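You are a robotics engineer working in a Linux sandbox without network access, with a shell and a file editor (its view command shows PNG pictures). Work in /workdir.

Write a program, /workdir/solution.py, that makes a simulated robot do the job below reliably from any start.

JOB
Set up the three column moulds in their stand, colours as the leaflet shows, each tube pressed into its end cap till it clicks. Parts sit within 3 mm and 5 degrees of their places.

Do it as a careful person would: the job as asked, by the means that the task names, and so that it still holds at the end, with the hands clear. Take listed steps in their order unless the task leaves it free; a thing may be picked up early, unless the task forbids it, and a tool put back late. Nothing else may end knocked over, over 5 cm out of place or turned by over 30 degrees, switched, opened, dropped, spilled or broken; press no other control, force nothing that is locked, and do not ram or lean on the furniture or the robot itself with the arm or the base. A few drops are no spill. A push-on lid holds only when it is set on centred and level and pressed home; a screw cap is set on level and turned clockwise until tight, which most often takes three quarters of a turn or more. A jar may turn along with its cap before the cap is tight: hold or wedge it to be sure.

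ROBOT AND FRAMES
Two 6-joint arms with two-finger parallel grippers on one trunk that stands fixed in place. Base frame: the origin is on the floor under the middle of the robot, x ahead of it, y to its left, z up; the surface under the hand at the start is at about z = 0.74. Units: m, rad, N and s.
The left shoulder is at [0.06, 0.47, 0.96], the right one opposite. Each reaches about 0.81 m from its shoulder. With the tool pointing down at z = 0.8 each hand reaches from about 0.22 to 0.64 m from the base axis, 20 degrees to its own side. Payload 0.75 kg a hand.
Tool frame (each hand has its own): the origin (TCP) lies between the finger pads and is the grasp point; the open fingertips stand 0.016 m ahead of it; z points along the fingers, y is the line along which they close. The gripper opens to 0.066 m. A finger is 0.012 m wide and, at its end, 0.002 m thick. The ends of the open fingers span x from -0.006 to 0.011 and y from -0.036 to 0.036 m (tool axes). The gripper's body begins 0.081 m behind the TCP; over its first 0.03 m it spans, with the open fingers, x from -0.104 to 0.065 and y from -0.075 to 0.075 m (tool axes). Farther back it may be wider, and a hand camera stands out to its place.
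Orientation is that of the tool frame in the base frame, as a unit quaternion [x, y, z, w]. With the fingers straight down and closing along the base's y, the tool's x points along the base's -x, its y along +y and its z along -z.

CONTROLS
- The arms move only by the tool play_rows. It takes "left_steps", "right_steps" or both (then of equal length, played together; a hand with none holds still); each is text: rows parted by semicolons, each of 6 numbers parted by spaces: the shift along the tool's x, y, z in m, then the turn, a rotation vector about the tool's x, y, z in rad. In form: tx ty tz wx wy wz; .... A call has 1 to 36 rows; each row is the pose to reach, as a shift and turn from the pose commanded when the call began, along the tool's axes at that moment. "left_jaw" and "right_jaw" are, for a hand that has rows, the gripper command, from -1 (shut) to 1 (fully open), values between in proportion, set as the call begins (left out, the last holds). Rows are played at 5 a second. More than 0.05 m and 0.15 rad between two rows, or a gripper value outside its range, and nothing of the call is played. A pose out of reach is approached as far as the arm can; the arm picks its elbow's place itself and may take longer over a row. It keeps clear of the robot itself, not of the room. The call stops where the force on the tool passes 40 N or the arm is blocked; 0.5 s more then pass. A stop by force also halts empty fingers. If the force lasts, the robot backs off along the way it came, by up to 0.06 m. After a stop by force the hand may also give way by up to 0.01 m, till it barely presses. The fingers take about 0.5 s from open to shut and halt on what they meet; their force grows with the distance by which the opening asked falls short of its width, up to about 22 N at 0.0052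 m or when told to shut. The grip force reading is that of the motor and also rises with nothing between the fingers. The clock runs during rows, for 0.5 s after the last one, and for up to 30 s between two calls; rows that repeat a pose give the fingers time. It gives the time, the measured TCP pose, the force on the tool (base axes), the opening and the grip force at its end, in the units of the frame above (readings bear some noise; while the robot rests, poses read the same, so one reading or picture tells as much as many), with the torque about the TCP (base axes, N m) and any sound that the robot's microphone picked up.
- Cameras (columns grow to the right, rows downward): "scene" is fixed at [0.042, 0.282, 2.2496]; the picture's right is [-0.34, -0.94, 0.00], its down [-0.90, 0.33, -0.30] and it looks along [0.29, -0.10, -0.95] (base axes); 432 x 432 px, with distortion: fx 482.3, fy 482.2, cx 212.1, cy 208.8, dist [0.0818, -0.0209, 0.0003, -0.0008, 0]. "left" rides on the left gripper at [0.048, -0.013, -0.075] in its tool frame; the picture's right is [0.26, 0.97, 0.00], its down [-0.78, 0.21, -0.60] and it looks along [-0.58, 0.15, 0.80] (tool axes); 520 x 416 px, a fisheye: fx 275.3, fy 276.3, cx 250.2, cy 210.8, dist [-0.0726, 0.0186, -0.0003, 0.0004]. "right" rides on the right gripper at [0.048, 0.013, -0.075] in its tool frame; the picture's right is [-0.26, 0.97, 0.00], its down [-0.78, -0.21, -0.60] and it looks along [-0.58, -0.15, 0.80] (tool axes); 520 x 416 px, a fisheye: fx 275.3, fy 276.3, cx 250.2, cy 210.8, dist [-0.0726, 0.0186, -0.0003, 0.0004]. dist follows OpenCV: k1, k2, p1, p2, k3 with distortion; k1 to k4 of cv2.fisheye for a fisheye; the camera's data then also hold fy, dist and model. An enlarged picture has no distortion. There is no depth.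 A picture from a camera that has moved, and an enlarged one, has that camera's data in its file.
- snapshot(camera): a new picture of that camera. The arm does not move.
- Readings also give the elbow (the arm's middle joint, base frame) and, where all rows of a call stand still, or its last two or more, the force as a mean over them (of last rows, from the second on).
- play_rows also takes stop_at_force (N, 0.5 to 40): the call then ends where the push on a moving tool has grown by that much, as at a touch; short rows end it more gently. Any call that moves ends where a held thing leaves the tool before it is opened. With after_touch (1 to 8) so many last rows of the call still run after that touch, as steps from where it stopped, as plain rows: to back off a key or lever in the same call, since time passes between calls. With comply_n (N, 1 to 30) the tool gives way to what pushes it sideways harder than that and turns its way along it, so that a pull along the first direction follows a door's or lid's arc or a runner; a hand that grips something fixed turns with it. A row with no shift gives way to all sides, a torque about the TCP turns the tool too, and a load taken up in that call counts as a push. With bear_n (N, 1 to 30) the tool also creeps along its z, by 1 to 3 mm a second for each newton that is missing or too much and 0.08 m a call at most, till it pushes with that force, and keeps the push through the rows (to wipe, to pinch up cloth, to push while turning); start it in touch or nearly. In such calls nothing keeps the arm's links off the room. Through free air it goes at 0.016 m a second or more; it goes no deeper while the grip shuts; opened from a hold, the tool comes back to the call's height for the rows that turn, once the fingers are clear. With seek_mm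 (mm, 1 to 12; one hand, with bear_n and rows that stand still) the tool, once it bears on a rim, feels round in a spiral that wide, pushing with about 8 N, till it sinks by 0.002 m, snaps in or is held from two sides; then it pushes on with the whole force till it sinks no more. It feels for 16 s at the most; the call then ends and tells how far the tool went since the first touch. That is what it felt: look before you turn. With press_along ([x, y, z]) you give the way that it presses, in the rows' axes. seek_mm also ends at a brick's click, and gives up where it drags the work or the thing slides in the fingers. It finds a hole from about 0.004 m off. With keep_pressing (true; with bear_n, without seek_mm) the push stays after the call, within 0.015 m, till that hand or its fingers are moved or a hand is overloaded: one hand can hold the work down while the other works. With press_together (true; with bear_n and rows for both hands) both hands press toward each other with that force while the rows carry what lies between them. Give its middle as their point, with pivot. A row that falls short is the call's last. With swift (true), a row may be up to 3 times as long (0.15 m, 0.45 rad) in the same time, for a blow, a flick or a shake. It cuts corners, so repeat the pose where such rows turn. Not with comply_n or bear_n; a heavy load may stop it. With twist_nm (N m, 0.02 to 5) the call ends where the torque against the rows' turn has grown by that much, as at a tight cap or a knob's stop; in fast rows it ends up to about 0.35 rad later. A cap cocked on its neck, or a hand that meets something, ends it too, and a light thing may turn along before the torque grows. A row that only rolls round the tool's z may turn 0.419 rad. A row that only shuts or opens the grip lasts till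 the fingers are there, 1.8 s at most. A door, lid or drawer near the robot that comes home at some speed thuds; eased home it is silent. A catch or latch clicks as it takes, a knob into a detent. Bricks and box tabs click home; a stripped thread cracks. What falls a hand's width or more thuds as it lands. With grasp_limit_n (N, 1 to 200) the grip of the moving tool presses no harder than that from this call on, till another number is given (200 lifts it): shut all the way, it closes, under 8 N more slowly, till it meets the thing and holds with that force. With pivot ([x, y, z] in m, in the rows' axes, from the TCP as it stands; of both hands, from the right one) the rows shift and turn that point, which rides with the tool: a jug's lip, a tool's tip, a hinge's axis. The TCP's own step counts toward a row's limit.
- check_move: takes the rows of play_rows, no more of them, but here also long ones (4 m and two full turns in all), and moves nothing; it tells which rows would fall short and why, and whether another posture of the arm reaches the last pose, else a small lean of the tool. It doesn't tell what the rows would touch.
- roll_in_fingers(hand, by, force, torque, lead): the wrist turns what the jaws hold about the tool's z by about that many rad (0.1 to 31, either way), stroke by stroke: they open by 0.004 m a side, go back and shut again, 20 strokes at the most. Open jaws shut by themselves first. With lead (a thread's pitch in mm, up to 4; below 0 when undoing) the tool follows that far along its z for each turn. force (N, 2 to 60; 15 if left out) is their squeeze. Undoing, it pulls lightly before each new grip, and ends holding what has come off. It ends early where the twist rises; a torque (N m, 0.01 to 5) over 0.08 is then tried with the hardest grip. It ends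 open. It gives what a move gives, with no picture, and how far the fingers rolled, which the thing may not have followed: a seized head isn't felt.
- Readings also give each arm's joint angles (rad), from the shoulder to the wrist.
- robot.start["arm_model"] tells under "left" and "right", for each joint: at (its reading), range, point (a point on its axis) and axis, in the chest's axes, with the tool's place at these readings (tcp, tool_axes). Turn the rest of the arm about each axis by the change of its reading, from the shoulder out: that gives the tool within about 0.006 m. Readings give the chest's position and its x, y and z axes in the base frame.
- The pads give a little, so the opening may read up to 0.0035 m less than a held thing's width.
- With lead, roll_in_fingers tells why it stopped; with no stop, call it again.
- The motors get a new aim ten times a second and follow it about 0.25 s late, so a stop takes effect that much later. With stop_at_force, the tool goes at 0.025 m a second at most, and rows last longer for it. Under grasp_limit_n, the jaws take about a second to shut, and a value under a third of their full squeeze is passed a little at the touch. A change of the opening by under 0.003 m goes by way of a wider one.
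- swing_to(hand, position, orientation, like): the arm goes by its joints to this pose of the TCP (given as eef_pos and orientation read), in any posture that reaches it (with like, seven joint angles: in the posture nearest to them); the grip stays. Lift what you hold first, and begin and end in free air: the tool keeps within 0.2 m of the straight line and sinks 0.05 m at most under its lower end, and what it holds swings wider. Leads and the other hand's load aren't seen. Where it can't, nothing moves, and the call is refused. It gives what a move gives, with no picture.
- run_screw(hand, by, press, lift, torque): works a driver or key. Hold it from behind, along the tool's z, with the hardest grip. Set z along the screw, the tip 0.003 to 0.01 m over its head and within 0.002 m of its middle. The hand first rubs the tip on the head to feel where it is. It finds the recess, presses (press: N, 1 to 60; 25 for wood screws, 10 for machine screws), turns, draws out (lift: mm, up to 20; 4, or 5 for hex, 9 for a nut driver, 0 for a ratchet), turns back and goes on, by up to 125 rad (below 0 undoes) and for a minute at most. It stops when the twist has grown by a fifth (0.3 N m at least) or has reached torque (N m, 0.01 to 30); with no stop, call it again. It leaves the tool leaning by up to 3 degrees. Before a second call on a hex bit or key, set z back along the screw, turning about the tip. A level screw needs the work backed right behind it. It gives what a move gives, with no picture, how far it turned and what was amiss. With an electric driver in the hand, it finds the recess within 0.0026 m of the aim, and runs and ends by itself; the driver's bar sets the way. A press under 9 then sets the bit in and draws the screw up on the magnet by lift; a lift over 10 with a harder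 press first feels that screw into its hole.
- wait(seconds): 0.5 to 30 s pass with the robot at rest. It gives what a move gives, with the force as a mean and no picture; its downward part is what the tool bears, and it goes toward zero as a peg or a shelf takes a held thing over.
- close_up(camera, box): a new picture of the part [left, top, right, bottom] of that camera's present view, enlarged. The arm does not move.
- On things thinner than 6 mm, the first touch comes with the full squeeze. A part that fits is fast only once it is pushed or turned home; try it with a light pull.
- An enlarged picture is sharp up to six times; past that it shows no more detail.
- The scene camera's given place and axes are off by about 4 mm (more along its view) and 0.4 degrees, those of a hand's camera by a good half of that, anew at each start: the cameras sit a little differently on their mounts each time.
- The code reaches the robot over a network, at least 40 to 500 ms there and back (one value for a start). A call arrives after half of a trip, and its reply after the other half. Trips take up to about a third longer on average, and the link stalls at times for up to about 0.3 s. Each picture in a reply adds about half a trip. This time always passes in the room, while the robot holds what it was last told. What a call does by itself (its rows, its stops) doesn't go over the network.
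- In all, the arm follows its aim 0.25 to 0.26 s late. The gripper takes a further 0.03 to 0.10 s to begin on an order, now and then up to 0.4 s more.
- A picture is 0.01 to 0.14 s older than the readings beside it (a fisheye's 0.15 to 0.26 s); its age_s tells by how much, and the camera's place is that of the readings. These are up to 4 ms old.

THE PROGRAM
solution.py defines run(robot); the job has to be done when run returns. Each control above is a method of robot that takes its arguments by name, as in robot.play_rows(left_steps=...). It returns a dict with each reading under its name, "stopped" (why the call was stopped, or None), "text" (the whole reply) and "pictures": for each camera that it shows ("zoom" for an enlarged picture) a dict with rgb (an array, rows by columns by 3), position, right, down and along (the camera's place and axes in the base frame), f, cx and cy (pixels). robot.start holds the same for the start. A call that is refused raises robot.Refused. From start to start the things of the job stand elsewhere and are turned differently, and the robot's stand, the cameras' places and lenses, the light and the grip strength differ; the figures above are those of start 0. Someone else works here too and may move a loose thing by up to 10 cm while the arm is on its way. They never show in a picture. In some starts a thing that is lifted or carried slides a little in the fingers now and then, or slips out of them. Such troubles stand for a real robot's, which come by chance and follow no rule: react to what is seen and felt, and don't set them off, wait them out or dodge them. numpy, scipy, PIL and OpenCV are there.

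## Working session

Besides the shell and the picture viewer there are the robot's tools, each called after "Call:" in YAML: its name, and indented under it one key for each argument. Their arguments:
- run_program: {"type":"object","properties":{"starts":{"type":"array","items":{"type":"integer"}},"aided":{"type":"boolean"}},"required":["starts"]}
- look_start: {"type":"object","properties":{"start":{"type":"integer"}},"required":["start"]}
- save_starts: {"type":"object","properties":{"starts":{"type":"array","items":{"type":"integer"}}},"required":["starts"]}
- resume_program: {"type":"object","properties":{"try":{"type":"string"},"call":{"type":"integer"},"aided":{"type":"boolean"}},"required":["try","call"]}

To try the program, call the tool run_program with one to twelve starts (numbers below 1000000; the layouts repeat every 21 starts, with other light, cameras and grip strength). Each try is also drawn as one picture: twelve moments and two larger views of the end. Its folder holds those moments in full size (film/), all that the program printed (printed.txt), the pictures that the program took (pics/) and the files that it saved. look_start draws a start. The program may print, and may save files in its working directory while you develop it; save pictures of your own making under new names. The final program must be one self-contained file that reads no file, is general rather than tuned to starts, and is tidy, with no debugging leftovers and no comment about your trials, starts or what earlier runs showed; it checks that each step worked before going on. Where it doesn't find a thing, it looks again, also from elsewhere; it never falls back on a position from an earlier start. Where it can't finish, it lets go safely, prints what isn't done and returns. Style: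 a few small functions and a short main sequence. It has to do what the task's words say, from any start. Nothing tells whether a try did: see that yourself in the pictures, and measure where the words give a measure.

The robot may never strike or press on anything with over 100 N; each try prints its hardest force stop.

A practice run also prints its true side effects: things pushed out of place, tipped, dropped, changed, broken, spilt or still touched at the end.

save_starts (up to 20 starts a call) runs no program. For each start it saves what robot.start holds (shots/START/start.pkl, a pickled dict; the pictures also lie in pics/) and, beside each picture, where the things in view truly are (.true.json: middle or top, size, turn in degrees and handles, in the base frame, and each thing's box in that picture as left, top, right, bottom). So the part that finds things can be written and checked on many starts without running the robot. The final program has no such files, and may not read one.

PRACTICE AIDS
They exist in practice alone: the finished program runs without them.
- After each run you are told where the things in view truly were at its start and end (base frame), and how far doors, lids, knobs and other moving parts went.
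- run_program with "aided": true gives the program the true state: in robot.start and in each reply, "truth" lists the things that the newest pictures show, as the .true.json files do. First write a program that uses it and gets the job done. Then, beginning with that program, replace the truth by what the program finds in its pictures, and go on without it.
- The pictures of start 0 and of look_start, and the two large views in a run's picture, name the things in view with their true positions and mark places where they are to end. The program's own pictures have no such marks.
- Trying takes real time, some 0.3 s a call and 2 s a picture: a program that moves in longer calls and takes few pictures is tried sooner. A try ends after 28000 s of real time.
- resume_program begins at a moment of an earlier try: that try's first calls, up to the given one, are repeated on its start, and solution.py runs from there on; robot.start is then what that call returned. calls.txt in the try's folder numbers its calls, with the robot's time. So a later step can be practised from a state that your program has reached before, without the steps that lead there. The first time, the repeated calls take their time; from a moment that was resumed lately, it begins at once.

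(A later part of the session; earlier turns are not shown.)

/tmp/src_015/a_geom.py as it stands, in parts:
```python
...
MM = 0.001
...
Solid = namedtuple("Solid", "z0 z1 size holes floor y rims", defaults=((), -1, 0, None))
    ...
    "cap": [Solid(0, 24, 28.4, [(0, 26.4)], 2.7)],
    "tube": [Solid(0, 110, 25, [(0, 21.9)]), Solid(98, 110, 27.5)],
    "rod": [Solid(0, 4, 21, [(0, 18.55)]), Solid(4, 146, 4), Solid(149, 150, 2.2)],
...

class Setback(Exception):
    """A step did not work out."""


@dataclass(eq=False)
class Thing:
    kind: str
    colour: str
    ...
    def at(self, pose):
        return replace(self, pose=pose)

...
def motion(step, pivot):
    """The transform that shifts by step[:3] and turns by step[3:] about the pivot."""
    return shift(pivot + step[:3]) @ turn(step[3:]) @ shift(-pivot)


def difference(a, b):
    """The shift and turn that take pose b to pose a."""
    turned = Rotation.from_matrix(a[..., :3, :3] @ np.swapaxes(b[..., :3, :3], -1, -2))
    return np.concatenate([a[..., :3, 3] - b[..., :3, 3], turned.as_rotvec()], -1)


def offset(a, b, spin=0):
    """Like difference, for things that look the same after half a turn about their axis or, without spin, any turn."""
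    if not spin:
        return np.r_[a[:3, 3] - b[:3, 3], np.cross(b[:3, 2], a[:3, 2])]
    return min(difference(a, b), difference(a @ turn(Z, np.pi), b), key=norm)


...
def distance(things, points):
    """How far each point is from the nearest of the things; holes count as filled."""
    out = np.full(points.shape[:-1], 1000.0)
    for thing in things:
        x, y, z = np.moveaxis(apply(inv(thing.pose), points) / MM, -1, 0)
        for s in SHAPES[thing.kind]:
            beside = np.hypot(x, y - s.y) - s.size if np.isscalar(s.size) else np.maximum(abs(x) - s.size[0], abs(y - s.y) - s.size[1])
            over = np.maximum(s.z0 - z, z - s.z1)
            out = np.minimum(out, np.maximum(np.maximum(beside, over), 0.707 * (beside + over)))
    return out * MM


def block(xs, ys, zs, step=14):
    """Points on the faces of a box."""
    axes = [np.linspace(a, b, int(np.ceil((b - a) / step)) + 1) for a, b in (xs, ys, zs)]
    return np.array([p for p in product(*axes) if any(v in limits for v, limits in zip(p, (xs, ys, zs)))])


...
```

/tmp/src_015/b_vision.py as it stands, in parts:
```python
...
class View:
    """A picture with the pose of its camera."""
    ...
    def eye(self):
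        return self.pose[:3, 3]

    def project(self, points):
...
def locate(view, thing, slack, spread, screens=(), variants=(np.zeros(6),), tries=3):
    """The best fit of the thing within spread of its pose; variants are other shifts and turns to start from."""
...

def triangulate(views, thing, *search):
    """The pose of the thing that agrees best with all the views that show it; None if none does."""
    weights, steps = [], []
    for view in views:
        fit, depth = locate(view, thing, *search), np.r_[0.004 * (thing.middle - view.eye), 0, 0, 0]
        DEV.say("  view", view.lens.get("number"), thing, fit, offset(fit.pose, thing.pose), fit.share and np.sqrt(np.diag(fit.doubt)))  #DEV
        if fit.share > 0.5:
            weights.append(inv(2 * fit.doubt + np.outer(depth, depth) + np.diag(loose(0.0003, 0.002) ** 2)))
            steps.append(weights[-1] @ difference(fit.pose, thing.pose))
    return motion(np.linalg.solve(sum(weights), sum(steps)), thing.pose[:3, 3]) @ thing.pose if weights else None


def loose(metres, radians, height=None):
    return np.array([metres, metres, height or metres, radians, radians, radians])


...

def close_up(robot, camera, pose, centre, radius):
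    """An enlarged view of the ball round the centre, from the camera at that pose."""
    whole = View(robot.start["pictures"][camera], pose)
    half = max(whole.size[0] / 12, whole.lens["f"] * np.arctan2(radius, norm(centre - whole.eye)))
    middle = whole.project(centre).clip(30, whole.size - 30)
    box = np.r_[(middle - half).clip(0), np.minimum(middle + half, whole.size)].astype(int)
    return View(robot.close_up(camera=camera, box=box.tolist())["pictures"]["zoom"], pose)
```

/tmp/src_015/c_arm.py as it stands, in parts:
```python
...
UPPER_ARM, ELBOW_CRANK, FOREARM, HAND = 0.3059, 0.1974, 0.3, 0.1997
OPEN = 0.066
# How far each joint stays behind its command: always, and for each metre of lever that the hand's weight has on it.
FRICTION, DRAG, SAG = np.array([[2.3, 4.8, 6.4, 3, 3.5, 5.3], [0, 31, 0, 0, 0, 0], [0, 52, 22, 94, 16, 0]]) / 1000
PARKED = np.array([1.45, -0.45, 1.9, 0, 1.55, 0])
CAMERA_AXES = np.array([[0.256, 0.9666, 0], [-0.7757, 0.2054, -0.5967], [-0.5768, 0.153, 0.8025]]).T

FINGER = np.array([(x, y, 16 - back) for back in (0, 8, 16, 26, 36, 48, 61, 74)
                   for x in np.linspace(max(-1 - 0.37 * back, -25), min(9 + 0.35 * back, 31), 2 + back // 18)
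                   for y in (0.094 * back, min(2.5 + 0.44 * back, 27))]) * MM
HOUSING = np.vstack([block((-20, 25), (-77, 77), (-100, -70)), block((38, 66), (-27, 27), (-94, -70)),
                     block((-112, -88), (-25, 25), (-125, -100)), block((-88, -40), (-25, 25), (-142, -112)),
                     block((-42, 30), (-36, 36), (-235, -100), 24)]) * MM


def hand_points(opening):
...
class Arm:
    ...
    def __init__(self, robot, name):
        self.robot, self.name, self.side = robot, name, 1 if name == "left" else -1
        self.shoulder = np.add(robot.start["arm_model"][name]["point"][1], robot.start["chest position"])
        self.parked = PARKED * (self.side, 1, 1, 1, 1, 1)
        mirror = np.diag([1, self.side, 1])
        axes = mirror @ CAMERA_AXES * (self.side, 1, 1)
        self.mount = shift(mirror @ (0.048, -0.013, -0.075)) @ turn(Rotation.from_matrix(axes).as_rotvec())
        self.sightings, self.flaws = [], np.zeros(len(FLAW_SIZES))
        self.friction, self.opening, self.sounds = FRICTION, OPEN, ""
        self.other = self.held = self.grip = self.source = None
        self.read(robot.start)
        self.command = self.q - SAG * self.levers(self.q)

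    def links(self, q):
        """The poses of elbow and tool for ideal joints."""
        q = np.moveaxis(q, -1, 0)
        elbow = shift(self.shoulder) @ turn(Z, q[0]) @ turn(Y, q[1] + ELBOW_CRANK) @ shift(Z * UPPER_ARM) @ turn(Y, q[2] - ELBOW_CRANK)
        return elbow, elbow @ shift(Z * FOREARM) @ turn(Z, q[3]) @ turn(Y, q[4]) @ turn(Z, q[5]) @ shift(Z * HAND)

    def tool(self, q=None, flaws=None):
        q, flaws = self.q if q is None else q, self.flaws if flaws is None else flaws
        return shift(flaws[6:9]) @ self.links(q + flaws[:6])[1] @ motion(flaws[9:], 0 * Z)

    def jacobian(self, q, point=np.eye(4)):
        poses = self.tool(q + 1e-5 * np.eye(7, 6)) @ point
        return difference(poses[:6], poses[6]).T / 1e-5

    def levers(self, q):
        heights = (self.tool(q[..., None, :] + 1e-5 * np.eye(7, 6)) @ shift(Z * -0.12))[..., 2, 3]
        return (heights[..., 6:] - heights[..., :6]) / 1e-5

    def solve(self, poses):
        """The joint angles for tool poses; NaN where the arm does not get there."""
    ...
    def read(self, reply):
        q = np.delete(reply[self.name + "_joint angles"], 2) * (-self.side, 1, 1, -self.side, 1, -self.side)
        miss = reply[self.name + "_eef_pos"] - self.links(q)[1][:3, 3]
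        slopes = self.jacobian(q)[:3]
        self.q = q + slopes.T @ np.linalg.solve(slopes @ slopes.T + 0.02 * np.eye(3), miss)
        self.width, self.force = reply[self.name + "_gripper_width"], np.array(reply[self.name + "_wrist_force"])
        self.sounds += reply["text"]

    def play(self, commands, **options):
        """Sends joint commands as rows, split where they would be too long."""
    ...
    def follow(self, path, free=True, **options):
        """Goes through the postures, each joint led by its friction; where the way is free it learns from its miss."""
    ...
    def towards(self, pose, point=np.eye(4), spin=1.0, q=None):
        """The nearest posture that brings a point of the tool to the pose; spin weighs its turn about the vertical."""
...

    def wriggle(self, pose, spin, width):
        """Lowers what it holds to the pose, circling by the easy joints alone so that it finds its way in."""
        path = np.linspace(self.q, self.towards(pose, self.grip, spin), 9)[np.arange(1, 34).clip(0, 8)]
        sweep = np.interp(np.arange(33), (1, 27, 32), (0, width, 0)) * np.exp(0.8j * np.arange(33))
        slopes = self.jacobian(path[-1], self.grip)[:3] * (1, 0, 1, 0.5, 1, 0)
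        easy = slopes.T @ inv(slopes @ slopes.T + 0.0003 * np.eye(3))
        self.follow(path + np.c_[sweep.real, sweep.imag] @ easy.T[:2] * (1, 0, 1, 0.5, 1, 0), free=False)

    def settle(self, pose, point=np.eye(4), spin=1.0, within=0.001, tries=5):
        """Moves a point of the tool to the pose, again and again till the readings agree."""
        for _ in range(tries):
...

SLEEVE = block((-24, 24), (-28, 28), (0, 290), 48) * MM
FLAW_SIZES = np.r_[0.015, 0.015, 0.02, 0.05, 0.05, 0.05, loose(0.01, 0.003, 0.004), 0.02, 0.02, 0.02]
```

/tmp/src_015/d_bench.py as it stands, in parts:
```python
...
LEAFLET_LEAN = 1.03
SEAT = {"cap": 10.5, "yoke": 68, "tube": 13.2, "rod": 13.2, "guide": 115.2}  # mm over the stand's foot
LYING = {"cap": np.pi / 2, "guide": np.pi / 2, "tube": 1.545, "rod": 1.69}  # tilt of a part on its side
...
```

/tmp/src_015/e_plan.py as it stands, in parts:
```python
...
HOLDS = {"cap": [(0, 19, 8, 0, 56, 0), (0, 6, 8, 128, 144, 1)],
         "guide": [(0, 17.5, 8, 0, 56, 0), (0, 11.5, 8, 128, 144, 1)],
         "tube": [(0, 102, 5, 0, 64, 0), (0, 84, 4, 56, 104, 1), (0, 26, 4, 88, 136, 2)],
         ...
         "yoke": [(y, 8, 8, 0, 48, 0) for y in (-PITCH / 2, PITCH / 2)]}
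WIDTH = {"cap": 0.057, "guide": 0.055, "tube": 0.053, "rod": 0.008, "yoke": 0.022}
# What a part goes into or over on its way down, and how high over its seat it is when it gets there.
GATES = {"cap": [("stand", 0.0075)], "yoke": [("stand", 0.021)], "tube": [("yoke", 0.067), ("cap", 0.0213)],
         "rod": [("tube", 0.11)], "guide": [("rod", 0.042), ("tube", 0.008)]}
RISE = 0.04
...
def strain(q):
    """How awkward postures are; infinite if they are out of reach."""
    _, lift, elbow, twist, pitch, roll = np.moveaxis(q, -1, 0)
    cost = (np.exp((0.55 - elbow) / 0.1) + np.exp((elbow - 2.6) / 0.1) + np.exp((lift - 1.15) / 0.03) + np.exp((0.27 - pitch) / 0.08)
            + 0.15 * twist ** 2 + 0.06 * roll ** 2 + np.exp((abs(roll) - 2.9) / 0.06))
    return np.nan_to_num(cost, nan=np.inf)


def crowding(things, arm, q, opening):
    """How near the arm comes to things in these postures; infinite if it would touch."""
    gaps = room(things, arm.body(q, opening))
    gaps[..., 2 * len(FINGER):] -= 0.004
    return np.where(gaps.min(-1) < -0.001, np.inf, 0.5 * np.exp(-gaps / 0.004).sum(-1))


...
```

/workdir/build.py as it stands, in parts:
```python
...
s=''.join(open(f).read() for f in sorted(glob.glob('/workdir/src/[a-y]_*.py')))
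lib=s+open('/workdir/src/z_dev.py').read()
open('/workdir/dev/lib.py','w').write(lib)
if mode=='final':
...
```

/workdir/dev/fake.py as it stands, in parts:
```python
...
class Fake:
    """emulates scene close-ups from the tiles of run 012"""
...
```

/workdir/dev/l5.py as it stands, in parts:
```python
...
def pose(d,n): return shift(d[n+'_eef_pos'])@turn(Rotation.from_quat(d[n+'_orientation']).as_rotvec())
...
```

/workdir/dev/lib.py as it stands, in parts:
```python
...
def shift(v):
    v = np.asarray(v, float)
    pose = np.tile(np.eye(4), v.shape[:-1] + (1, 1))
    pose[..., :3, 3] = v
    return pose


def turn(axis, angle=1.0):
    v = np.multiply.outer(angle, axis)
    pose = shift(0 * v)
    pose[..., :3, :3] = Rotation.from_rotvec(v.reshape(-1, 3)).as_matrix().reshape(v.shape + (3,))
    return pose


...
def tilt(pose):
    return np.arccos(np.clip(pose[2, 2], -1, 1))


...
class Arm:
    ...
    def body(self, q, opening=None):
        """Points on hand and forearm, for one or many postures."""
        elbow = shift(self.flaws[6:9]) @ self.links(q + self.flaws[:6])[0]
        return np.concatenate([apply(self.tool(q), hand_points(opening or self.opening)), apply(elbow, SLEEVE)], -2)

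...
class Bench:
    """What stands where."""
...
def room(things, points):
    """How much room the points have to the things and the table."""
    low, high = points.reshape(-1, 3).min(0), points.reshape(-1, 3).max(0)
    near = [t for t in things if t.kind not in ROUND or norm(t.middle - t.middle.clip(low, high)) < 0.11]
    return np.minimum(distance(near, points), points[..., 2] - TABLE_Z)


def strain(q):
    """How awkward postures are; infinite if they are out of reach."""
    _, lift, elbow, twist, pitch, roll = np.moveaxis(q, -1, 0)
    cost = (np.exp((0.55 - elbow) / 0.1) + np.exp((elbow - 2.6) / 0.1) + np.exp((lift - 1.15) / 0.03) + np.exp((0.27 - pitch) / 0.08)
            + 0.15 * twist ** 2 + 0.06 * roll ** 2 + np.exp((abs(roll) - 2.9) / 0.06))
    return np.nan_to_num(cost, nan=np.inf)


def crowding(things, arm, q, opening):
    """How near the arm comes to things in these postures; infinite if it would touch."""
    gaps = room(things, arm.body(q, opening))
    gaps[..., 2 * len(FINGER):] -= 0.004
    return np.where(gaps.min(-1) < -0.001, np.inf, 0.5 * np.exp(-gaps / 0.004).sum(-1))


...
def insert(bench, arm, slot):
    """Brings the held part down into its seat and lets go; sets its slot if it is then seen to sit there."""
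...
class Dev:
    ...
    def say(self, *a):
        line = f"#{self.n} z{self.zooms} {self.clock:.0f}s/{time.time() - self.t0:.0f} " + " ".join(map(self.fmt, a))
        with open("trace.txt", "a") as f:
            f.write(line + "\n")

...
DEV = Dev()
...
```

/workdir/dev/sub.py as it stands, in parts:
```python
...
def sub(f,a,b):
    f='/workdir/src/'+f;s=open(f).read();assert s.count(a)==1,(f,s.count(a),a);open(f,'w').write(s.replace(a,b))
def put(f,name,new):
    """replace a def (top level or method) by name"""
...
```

View /tmp/m.png

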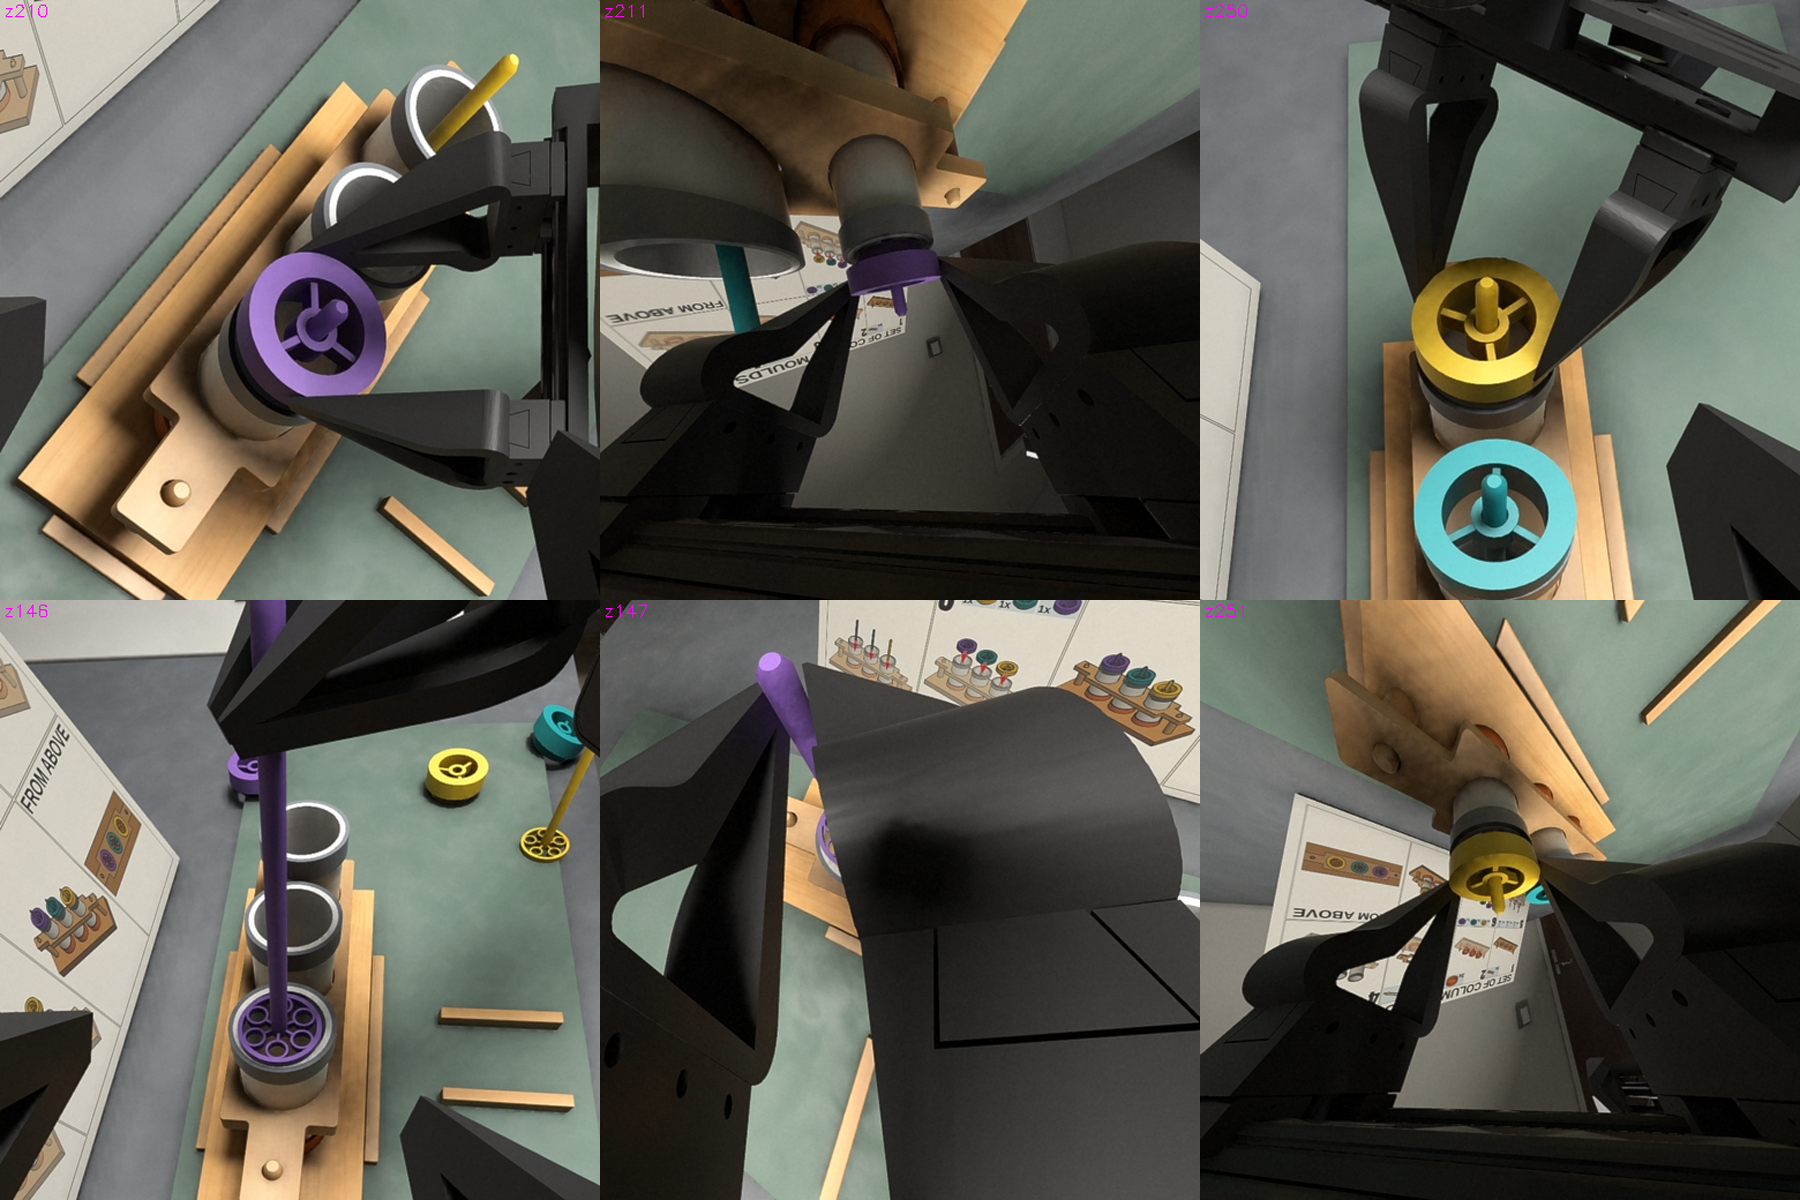

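```bash
cd /workdir && cat > /tmp/e1.py <<'EOF'
import sys;sys.path.insert(0,'/workdir/dev')
from sub import *
sub('a_geom.py','Solid(98, 110, 27.5)],','Solid(98, 110, 27.5, [(0, 25)], rims=[110])],')
sub('a_geom.py','''class Setback(Exception):
    """A step did not work out."""
''','''class Setback(Exception):
    """A step did not work out."""


class Slip(Setback):
    """A part has left the fingers."""
''')
sub('a_geom.py','"""How far each point is from the nearest of the things; holes count as filled."""','"""How far each point is from the nearest of the things; holes count as filled, pins as stouter than they are."""')
sub('a_geom.py','beside = np.hypot(x, y - s.y) - s.size if','beside = np.hypot(x, y - s.y) - max(s.size, 10) if')

put('b_vision.py','triangulate','''
def triangulate(views, thing, slack, spread, screens, variants):
    """The pose of the thing that agrees best with the views, the clearest one leading; None if none shows it."""
    lead = max((locate(view, thing, slack, spread, screens, variants, 2) for view in views), key=lambda fit: fit.share * fit.count, default=None)
    if not lead or lead.share < 0.5:
        return None
    weights, steps = [np.diag(loose(0.01, 0.1) ** -2)], []
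    for view in views:
        fit, depth = locate(view, thing.at(lead.pose), slack / 2, 0.003, screens), np.r_[0.004 * (thing.middle - view.eye), 0, 0, 0]
        DEV.say("  view", view.lens.get("number"), thing, fit, offset(fit.pose, thing.pose))  #DEV
        if fit.share > 0.5:
            weights.append((2 * fit.share - 0.8) ** 3 * inv(2 * fit.doubt + np.outer(depth, depth) + np.diag(loose(0.0003, 0.002) ** 2)))
            steps.append(weights[-1] @ difference(fit.pose, lead.pose))
    return motion(np.linalg.solve(sum(weights), sum(steps, np.zeros(6))), lead.pose[:3, 3]) @ lead.pose
''')
put('b_vision.py','close_up','''
def close_up(robot, camera, pose, centre, radius):
    """An enlarged view of the ball round the centre, from the camera at that pose."""
    whole = View(robot.start["pictures"][camera], pose)
    half = max(whole.size[0] / 12, whole.lens["f"] * min(0.58, np.arctan2(radius, norm(centre - whole.eye))))
    middle = whole.project(centre).clip(30, whole.size - 30)
    box = np.r_[(middle - half).clip(0), np.minimum(middle + half, whole.size)].astype(int)
    return View(robot.close_up(camera=camera, box=box.tolist())["pictures"]["zoom"], pose)
''')

sub('c_arm.py','''                self.command = self.q - SAG * self.levers(self.q)
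                raise Setback(f"the {self.name} arm was stopped: {reply['stopped']}")
''','''                self.command = self.q
            self.check_grip()
            if reply["stopped"]:
                raise Setback(f"the {self.name} arm was {reply['stopped']}")

    def check_grip(self):
        part = self.held
        if part:
            part.pose = self.tool() @ self.grip
        if part and self.width < 0.4 * WIDTH[part.kind]:
            part.pose = self.held = None
            self.jaws(self.opening)
            raise Slip(f"the {part} has left the fingers")
''')
sub('c_arm.py','OPEN = 0.066\n','OPEN = 0.066\nWIDTH = {"cap": 0.057, "guide": 0.055, "tube": 0.053, "rod": 0.008, "yoke": 0.022}  # where the fingers hold a part\n')
sub('e_plan.py','WIDTH = {"cap": 0.057, "guide": 0.055, "tube": 0.053, "rod": 0.008, "yoke": 0.022}\n','')
put('c_arm.py','wriggle','''
    def wriggle(self, pose, spin, width):
        """Lowers what it holds to the pose, circling by the easy joints alone so that it finds its way in."""
        rows = np.arange(33)
        path = self.q + np.outer(np.interp(rows, (-1, 3, 26), (0, 0.45, 1)), self.towards(pose, self.grip, spin) - self.q)
        sweep = np.interp(rows, (2, 6, 28, 32), (0, 0.6 * width, width, 0)) * (0.65 * np.exp(0.8j * rows) + 0.35 * np.exp(0.35j * rows))
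        slopes = self.jacobian(path[-1], self.grip)[:3] * EASY_JOINTS
        easy = slopes.T @ inv(slopes @ slopes.T + 0.0003 * np.eye(3))
        self.follow(path + np.c_[sweep.real, sweep.imag] @ easy.T[:2] * EASY_JOINTS, free=False)
''')
sub('c_arm.py','PARKED = ','EASY_JOINTS = np.array([1, 0, 1, 0.5, 1, 0])\nFLAW_SIZES = np.r_[0.015, 0.015, 0.02, 0.05, 0.05, 0.05, loose(0.01, 0.003, 0.004), 0.02, 0.02, 0.02]\nPARKED = ')
sub('c_arm.py','''

SLEEVE = block((-24, 24), (-28, 28), (0, 290), 48) * MM
FLAW_SIZES = np.r_[0.015, 0.015, 0.02, 0.05, 0.05, 0.05, loose(0.01, 0.003, 0.004), 0.02, 0.02, 0.02]
''','')
sub('c_arm.py','''.T


FINGER =''','''.T
FINGER =''')
sub('c_arm.py','''(-235, -100), 24)]) * MM
''','''(-235, -100), 24)]) * MM
SLEEVE = block((-24, 24), (-28, 28), (0, 290), 48) * MM
''')
sub('c_arm.py','''        self.width, self.force = reply[self.name + "_gripper_width"], np.array(reply[self.name + "_wrist_force"])
''','''        self.width = reply[self.name + "_gripper_width"]
''')
put('c_arm.py','jaws','''
    def jaws(self, opening):
        self.opening = opening or self.opening
        self.play([self.command] * 3, **{self.name + "_jaw": float(np.clip(2 * opening / OPEN - 1, -1, 1))})
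''')

sub('d_bench.py','"cap": 10.5, "yoke": 68, "tube": 13.2, "rod": 13.2, "guide": 115.2}','"cap": 10.2, "yoke": 68.2, "tube": 14.2, "rod": 14.2, "guide": 116.4}')
sub('e_plan.py','''GATES = {"cap": [("stand", 0.0075)], "yoke": [("stand", 0.021)], "tube": [("yoke", 0.067), ("cap", 0.0213)],
         "rod": [("tube", 0.11)], "guide": [("rod", 0.042), ("tube", 0.008)]}''','''GATES = {"cap": [("stand", 0.0078)], "yoke": [("stand", 0.021)], "tube": [("yoke", 0.066), ("cap", 0.02)],
         "rod": [("tube", 0.11)], "guide": [("rod", 0.042), ("tube", 0.008)]}''')
sub('e_plan.py','gaps[..., 2 * len(FINGER):] -= 0.004','gaps[..., 2 * len(FINGER):] -= 0.006')
sub('e_plan.py','np.exp((0.55 - elbow) / 0.1)','np.exp((0.7 - elbow) / 0.14)')
sub('e_plan.py','"guide": [(0, 17.5, 8, 0, 56, 0)','"guide": [(0, 17.5, 8, 0, 48, 0)')
EOF
python3 /tmp/e1.py && python3 build.py dev && cd dev && export OMP_NUM_THREADS=1 && (python3 p1.py 43 44 45 46 47 49 & python3 p1.py 52 55 56 57 60 61; wait)
```

```text
1269 lines
43: cap2[l2.4 h28 32] cap1[l2.1 h28 24] cap0[l2.3 h25 -24] yoke1[l0.7 h17 24] tube2[l0.7 h108 40] tube1[l0.3 h108 32] tube0[l3.9 h108 48][l0.2 h108 24] rod0[r3.4 h137 24][l0.3 h138 32] rod1 FAIL rod2[r1.1 h138 48] guide0[r5.0 h26 16][l1.2 h26 24] guide1[r5.7 h26 8][l1.9 h26 32] guide2[r1.7 h20 -48] 13s
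44: cap2[l2.0 h25 -24] cap1[l1.9 h26 -16] cap0[l1.6 h26 -16] yoke1[l0.6 h16 8] tube2[l0.2 h108 24] tube1[l0.1 h108 16] tube0[l3.9 h108 48][l0.1 h108 16] rod0[l6.4 h129 -72] rod1[r2.2 h130 -64] rod2[r1.1 h138 48] guide0[l1.2 h26 24] guide1[r4.9 h24 -16][l1.3 h26 16] guide2[r2.0 h26 48] 11s
45: cap2[l3.8 h27 48] cap1[l2.2 h28 32] cap0[l3.5 h24 -32] yoke1[l1.1 h17 40] tube2[l1.2 h108 56] tube1[l0.6 h108 40] tube0[l4.0 h103 -40][l0.4 h108 32] rod0[r2.1 h129 -72] rod1[r1.1 h138 48] rod2[r0.8 h132 -48] guide0[r5.1 h26 8][l1.3 h26 32] guide1[r2.7 h21 -40] guide2[r1.4 h21 -40] 10s
46: cap2[l3.4 h28 40] cap1[l2.2 h28 32] cap0[l3.3 h24 -32] yoke1[l1.0 h17 32] tube2[l1.0 h108 48] tube1[l0.5 h108 40] tube0[l4.2 h108 48][l0.3 h108 24] rod0[r2.4 h129 -72] rod1[r1.2 h130 -64] rod2[r0.8 h138 40] guide0[r5.1 h26 16][l1.3 h26 32] guide1[r3.5 h26 48] guide2[r1.5 h21 -40] 10s
47: cap2[r7.8 h27 48] cap1[l2.6 h28 40] cap0[l4.0 h27 48] yoke1[r0.9 h17 32] tube2[l2.2 h101 -64] tube1[l0.8 h108 48] tube0[l0.5 h108 40] rod0[r1.3 h131 -56] rod1[r0.8 h138 40] rod2[r0.6 h138 32] guide0[r3.7 h26 48] guide1[r2.0 h21 -40] guide2[r1.6 h26 24] 5s
49: cap2[l4.2 h27 48] cap1[l2.4 h28 32] cap0[l3.7 h24 -32] yoke1[l1.1 h17 40] tube2[l1.4 h108 56] tube1[l0.7 h108 40] tube0[l0.3 h108 32] rod0[r3.6 h137 24][l0.5 h138 40] rod1[l1.0 h138 48] rod2[r1.5 h138 56] guide0[r5.2 h26 8][l1.4 h26 32] guide1[r7.1 h26 16][l3.3 h26 48] guide2[r2.2 h26 48] 8s
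52: cap2[l4.0 h27 48] cap1[l2.3 h28 32] cap0[l3.5 h28 32] yoke1[l1.1 h17 40] tube2[l1.3 h108 56] tube1[l0.7 h108 40] tube0[l0.3 h108 32] rod0[r3.5 h137 24][l0.4 h138 40] rod1[l3.5 h137 64] rod2[r1.6 h138 56] guide0[r5.3 h24 -16][l1.5 h26 32] guide1[r6.8 h24 -16][l3.2 h26 48] guide2[r2.4 h26 48] 9s
55: cap2[l2.1 h24 -32] cap1[l2.0 h28 16] cap0[l1.8 h26 -16] yoke1[l0.6 h17 16] tube2[l0.4 h108 32] tube1[l0.2 h108 24] tube0[l0.1 h108 24] rod0[l0.4 h138 32] rod1[r7.7 h107 -64][l0.4 h138 32] rod2[r1.5 h138 56] guide0[l1.3 h26 24] guide1[r5.2 h26 8][l1.4 h26 24] guide2[r1.9 h26 48] 11s
56: cap2[l2.2 h28 32] cap1[l2.0 h28 24] cap0[l2.1 h26 -16] yoke1[l0.7 h17 24] tube2[l0.6 h108 40] tube1[l0.3 h108 32] tube0[l0.2 h108 24] rod0[r7.2 h137 80] rod1[r1.7 h130 -64] rod2[r10.1 h52 72][r1.0 h138 48] guide0[r5.0 h26 8][l1.2 h26 24] guide1[r5.6 h23 -24][l1.7 h26 24] guide2[r1.6 h26 40] 14s
57: cap2[l2.0 h25 -24] cap1[l1.9 h25 -24] cap0[l1.7 h26 -16] yoke1[l0.6 h16 8] tube2[l0.3 h108 24] tube1[l0.1 h108 16] tube0[l6.5 h88 88][l0.1 h108 16] rod0[r1.7 h130 -64] rod1[r1.0 h131 -56] rod2[l0.5 h138 40] guide0[r4.9 h26 16][l1.2 h26 16] guide1[r2.0 h21 -40] guide2[r1.6 h22 -32] 12s
60: cap2[l2.4 h28 32] cap1[l2.0 h28 24] cap0[l2.3 h25 -24] yoke1[l0.7 h17 24] tube2[l0.7 h108 40] tube1[l0.3 h108 32] tube0[l0.2 h108 24] rod0[r3.3 h137 24][l0.3 h138 32] rod1[r1.8 h130 -64] rod2[r1.0 h138 48] guide0[r5.0 h23 -24][l1.2 h26 24] guide1[r5.5 h26 16][l1.8 h26 32] guide2[r1.9 h26 40] 11s
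61: cap2[l7.6 h27 8][r4.0 h27 48] cap1[l2.9 h28 40] cap0[l4.1 h27 48] yoke1[l1.6 h16 48] tube2[l2.3 h101 -64] tube1[l1.0 h108 48] tube0[l0.6 h108 40] rod0[r4.5 h138 48][l0.8 h138 48] rod1[r2.1 h130 -64] rod2[r1.1 h138 48] guide0[r5.4 h26 8][l1.6 h26 40] guide1[r8.4 h24 -16][l4.8 h26 48] guide2[r2.0 h26 48] 11s
```

```bash
cd /workdir && diff -rq src /tmp/src_015; grep -n "class Slip\|def check_grip\|EASY_JOINTS =\|^SEAT\|def triangulate" src/*.py; cat dev/fake.py
```

```text
Files src/a_geom.py and /tmp/src_015/a_geom.py differ
Files src/b_vision.py and /tmp/src_015/b_vision.py differ
Files src/c_arm.py and /tmp/src_015/c_arm.py differ
Files src/d_bench.py and /tmp/src_015/d_bench.py differ
Files src/e_plan.py and /tmp/src_015/e_plan.py differ
src/a_geom.py:49:class Slip(Setback):
src/b_vision.py:139:def triangulate(views, thing, slack, spread, screens, variants):
src/c_arm.py:10:EASY_JOINTS = np.array([1, 0, 1, 0.5, 1, 0])
src/c_arm.py:128:    def check_grip(self):
src/d_bench.py:9:SEAT = {"cap": 10.2, "yoke": 68.2, "tube": 14.2, "rod": 14.2, "guide": 116.4}  # mm over the stand's foot
src/f_job.py:56:def check_grip(arm):
from ld import *
import lib,os
os.makedirs('/tmp/w',exist_ok=True);os.chdir('/tmp/w')
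class Fake:
    """emulates scene close-ups from the tiles of run 012"""
    def __init__(s,n):
        r=Run(f'012_start{n}');s.start=pickle.load(open(r.dir+'/start.pkl','rb'));p=pickle.load(open(r.dir+'/parked.pkl','rb'));s.truth=p['truth']+s.start['truth']
        s.whole=View(p['pictures']['scene']);L=s.whole.lens;s.f,s.c=6*L['f'],np.array([6*L['cx'],6*L['cy']]);g=(np.stack(np.meshgrid(np.arange(432),np.arange(432)),-1)*6+2.5-s.c)/s.f;s.big=cv2.resize(cv2.remap(L['rgb'],np.float32(s.whole.project(s.whole.eye+g@s.whole.pose[:3,:2].T+s.whole.pose[:3,2])),None,cv2.INTER_LINEAR,borderMode=cv2.BORDER_REPLICATE),(2592,2592));s.pics=[]
        for k in range(len(r.zs)):
            t=r.pic(k+1);a=s.f/t['f'];v=View(t);px=s.whole.project(v.on_level(np.stack(np.meshgrid(np.arange(3,432,6),np.arange(3,432,6)),-1),.74))
            ref=cv2.remap(L['rgb'],np.float32(px),None,cv2.INTER_LINEAR,borderMode=cv2.BORDER_REPLICATE);g=np.median((ref+1.)/(cv2.resize(t['rgb'],(72,72),interpolation=cv2.INTER_AREA)+1.),axis=(0,1))
            cv2.warpAffine((t['rgb']*g).clip(0,255).astype(np.uint8),np.array([[a,0,s.c[0]-a*t['cx']],[0,a,s.c[1]-a*t['cy']]]),(2592,2592),dst=s.big,flags=cv2.INTER_LINEAR,borderMode=cv2.BORDER_TRANSPARENT)
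        s.proto={k:t[k] for k in('position','right','down','along')}
    def close_up(s,camera,box):
        L=s.whole.lens;b=(np.array(box,float).reshape(2,2)-(L['cx'],L['cy']))/L['f'];r2=(b**2).sum(1,keepdims=True);b=b/(1+L['dist'][0]*r2+L['dist'][1]*r2**2)*s.f+s.c
        h=int(np.ptp(b,axis=0).max()/2);o=(b.mean(0)-h).astype(int);crop=cv2.warpAffine(s.big,np.float32([[1,0,-o[0]],[0,1,-o[1]]]),(2*h,2*h),borderMode=cv2.BORDER_REPLICATE);a=432/(2*h)
        d=dict(s.proto,rgb=cv2.resize(crop,(432,432),interpolation=cv2.INTER_AREA),f=s.f*a,cx=(s.c[0]-o[0]+.5)*a-.5,cy=(s.c[1]-o[1]+.5)*a-.5,number=len(s.pics)+1);s.pics.append(d)
        return {'pictures':{'zoom':d}}
    def pic(s,n): return s.pics[n-1]
    draw=Run.draw
if __name__=='__main__':
    lib.travel=lambda *a:None;ims=[]
    for n in map(int,sys.argv[2:]):
        t0=time.time();f=Fake(n);b=Bench(f);DEV.log=[];survey(b);o=f'{n} {time.time()-t0:.0f}s z{len(f.pics)} '
        try: o+=''.join(c[0] for c in read_leaflet(b))
        except Exception as e: o+=' LEAFLET '+str(e)
        off=0
        for t in(b.stand,*b.parts):
            if t.pose is None: o+=f' | {t} MISSING';ims+=[f.draw(e) for e in DEV.log if e[2]=='fit' and e[5][:2]==(t.kind,t.colour)][:2];continue
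            T=min([x for x in f.truth if x['name'].endswith(t.kind)],key=lambda x:norm(x['centre']-t.middle));d=(t.middle-T['centre']-off)*1000
            if t is b.stand: off=d*(1,1,0)/1000;continue
            e=[e for e in DEV.log if e[2]=='fit' and e[6][0] is t.pose][0]
            if norm(d)>4.5 or abs(np.degrees(tilt(t.pose))-T['tilt'])>4 or e[6][1]<.65: o+=f" | {t} {d} t{np.degrees(tilt(t.pose)):.0f}/{T['tilt']} s{e[6][1]:.2f}";ims.append(f.draw(e))
        print(o);pickle.dump((b.camera,[t.pose for t in(b.stand,b.board,b.leaflet,*b.parts)]),open(f'/tmp/w/survey{n}.pkl','wb'))
    if ims: cv2.imwrite(f'/tmp/m{sys.argv[1]}.png',mont(ims[:12],4,380))
```

```bash
cd /workdir/dev && export OMP_NUM_THREADS=1 && cat > p2.py <<'EOF'
from fake import *
n=43
f=Fake.__new__(Fake);f.start=pickle.load(open(f'/workdir/runs/012_start{n}/start.pkl','rb'));b=Bench(f)
b.camera,ps=pickle.load(open(f'/tmp/w/survey{n}.pkl','rb'))
for t,p in zip((b.stand,b.board,b.leaflet,*b.parts),ps): t.pose=p
part=[p for p in b.parts if p.kind=='rod' and tilt(p.pose)>1][0];arm=b.arms[1]
print(part.pose[:3,3]*1000,part.pose[:3,2]*100,arm.shoulder*1000,b.leaflet.pose[:3,3]*1000, b.board.pose[:3,3]*1000)
things=b.things(part)
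spins = turn(Z, np.arange(0, 2 * np.pi, np.pi / 36))
for z in (20,30,45,75,105,132):
  for ahead in (10,12):
    res=[]
    for lean in range(-144,145,8):
        hold = shift((0, 0, z * MM)) @ turn(Y, np.pi - np.radians(lean)) @ shift((-4 * MM, 0, -ahead * MM))
        poses=shift(np.outer((0, 0.5, 1), Z * 0.04))[:, None] @ part.pose @ spins@hold
        q=arm.solve(poses);s=strain(q).max(0)
        for k in np.where(s<np.inf)[0]:
            g=room(things,arm.body(q[0,k],0.02))
            res.append((s[k]+crowding(things,arm,q[:,k],0.02).max(),lean,np.degrees(np.arcsin(poses[0,k][2,1])),g[:2*len(FINGER)].min()*1000,g[2*len(FINGER):].min()*1000,*q[0,k]*10))
    res.sort();print(z,ahead,np.array(res[:1]))
EOF
python3 p2.py
```

```text
[ 668.6 -193.9  761.2] [ 99.4   0.7 -10.9] [  59.8 -470.1  959.9] [750.4  96.  878.8] [487.9  78.9 749. ]
20 10 [[  0.7 128.   24.9   6.8  20.6   3.7  10.5   9.8   2.7   4.6   3.4]]
20 12 [[  0.6 128.   24.9   8.4  20.7   3.7  10.4   9.9   2.8   4.5   3.3]]
30 10 [[  1.  128.   24.9   5.7  26.3   3.7  11.    8.9   2.6   5.    3.5]]
30 12 [[  0.8 128.   24.9   7.3  26.1   3.7  10.9   9.    2.6   4.9   3.4]]
45 10 [[  1.6 136.   19.9   4.7  19.4   4.1  11.2   8.9  -0.8   3.8   6.3]]
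45 12 [[  1.3 136.   19.9   6.2  20.5   4.1  11.1   9.   -0.9   3.8   6.3]]
75 10 []
75 12 [[   inf -144.   -49.6   -2.4  -18.5    3.4   11.9    9.6   20.5    2.    20.2]]
105 10 []
105 12 []
132 10 []
132 12 []
```

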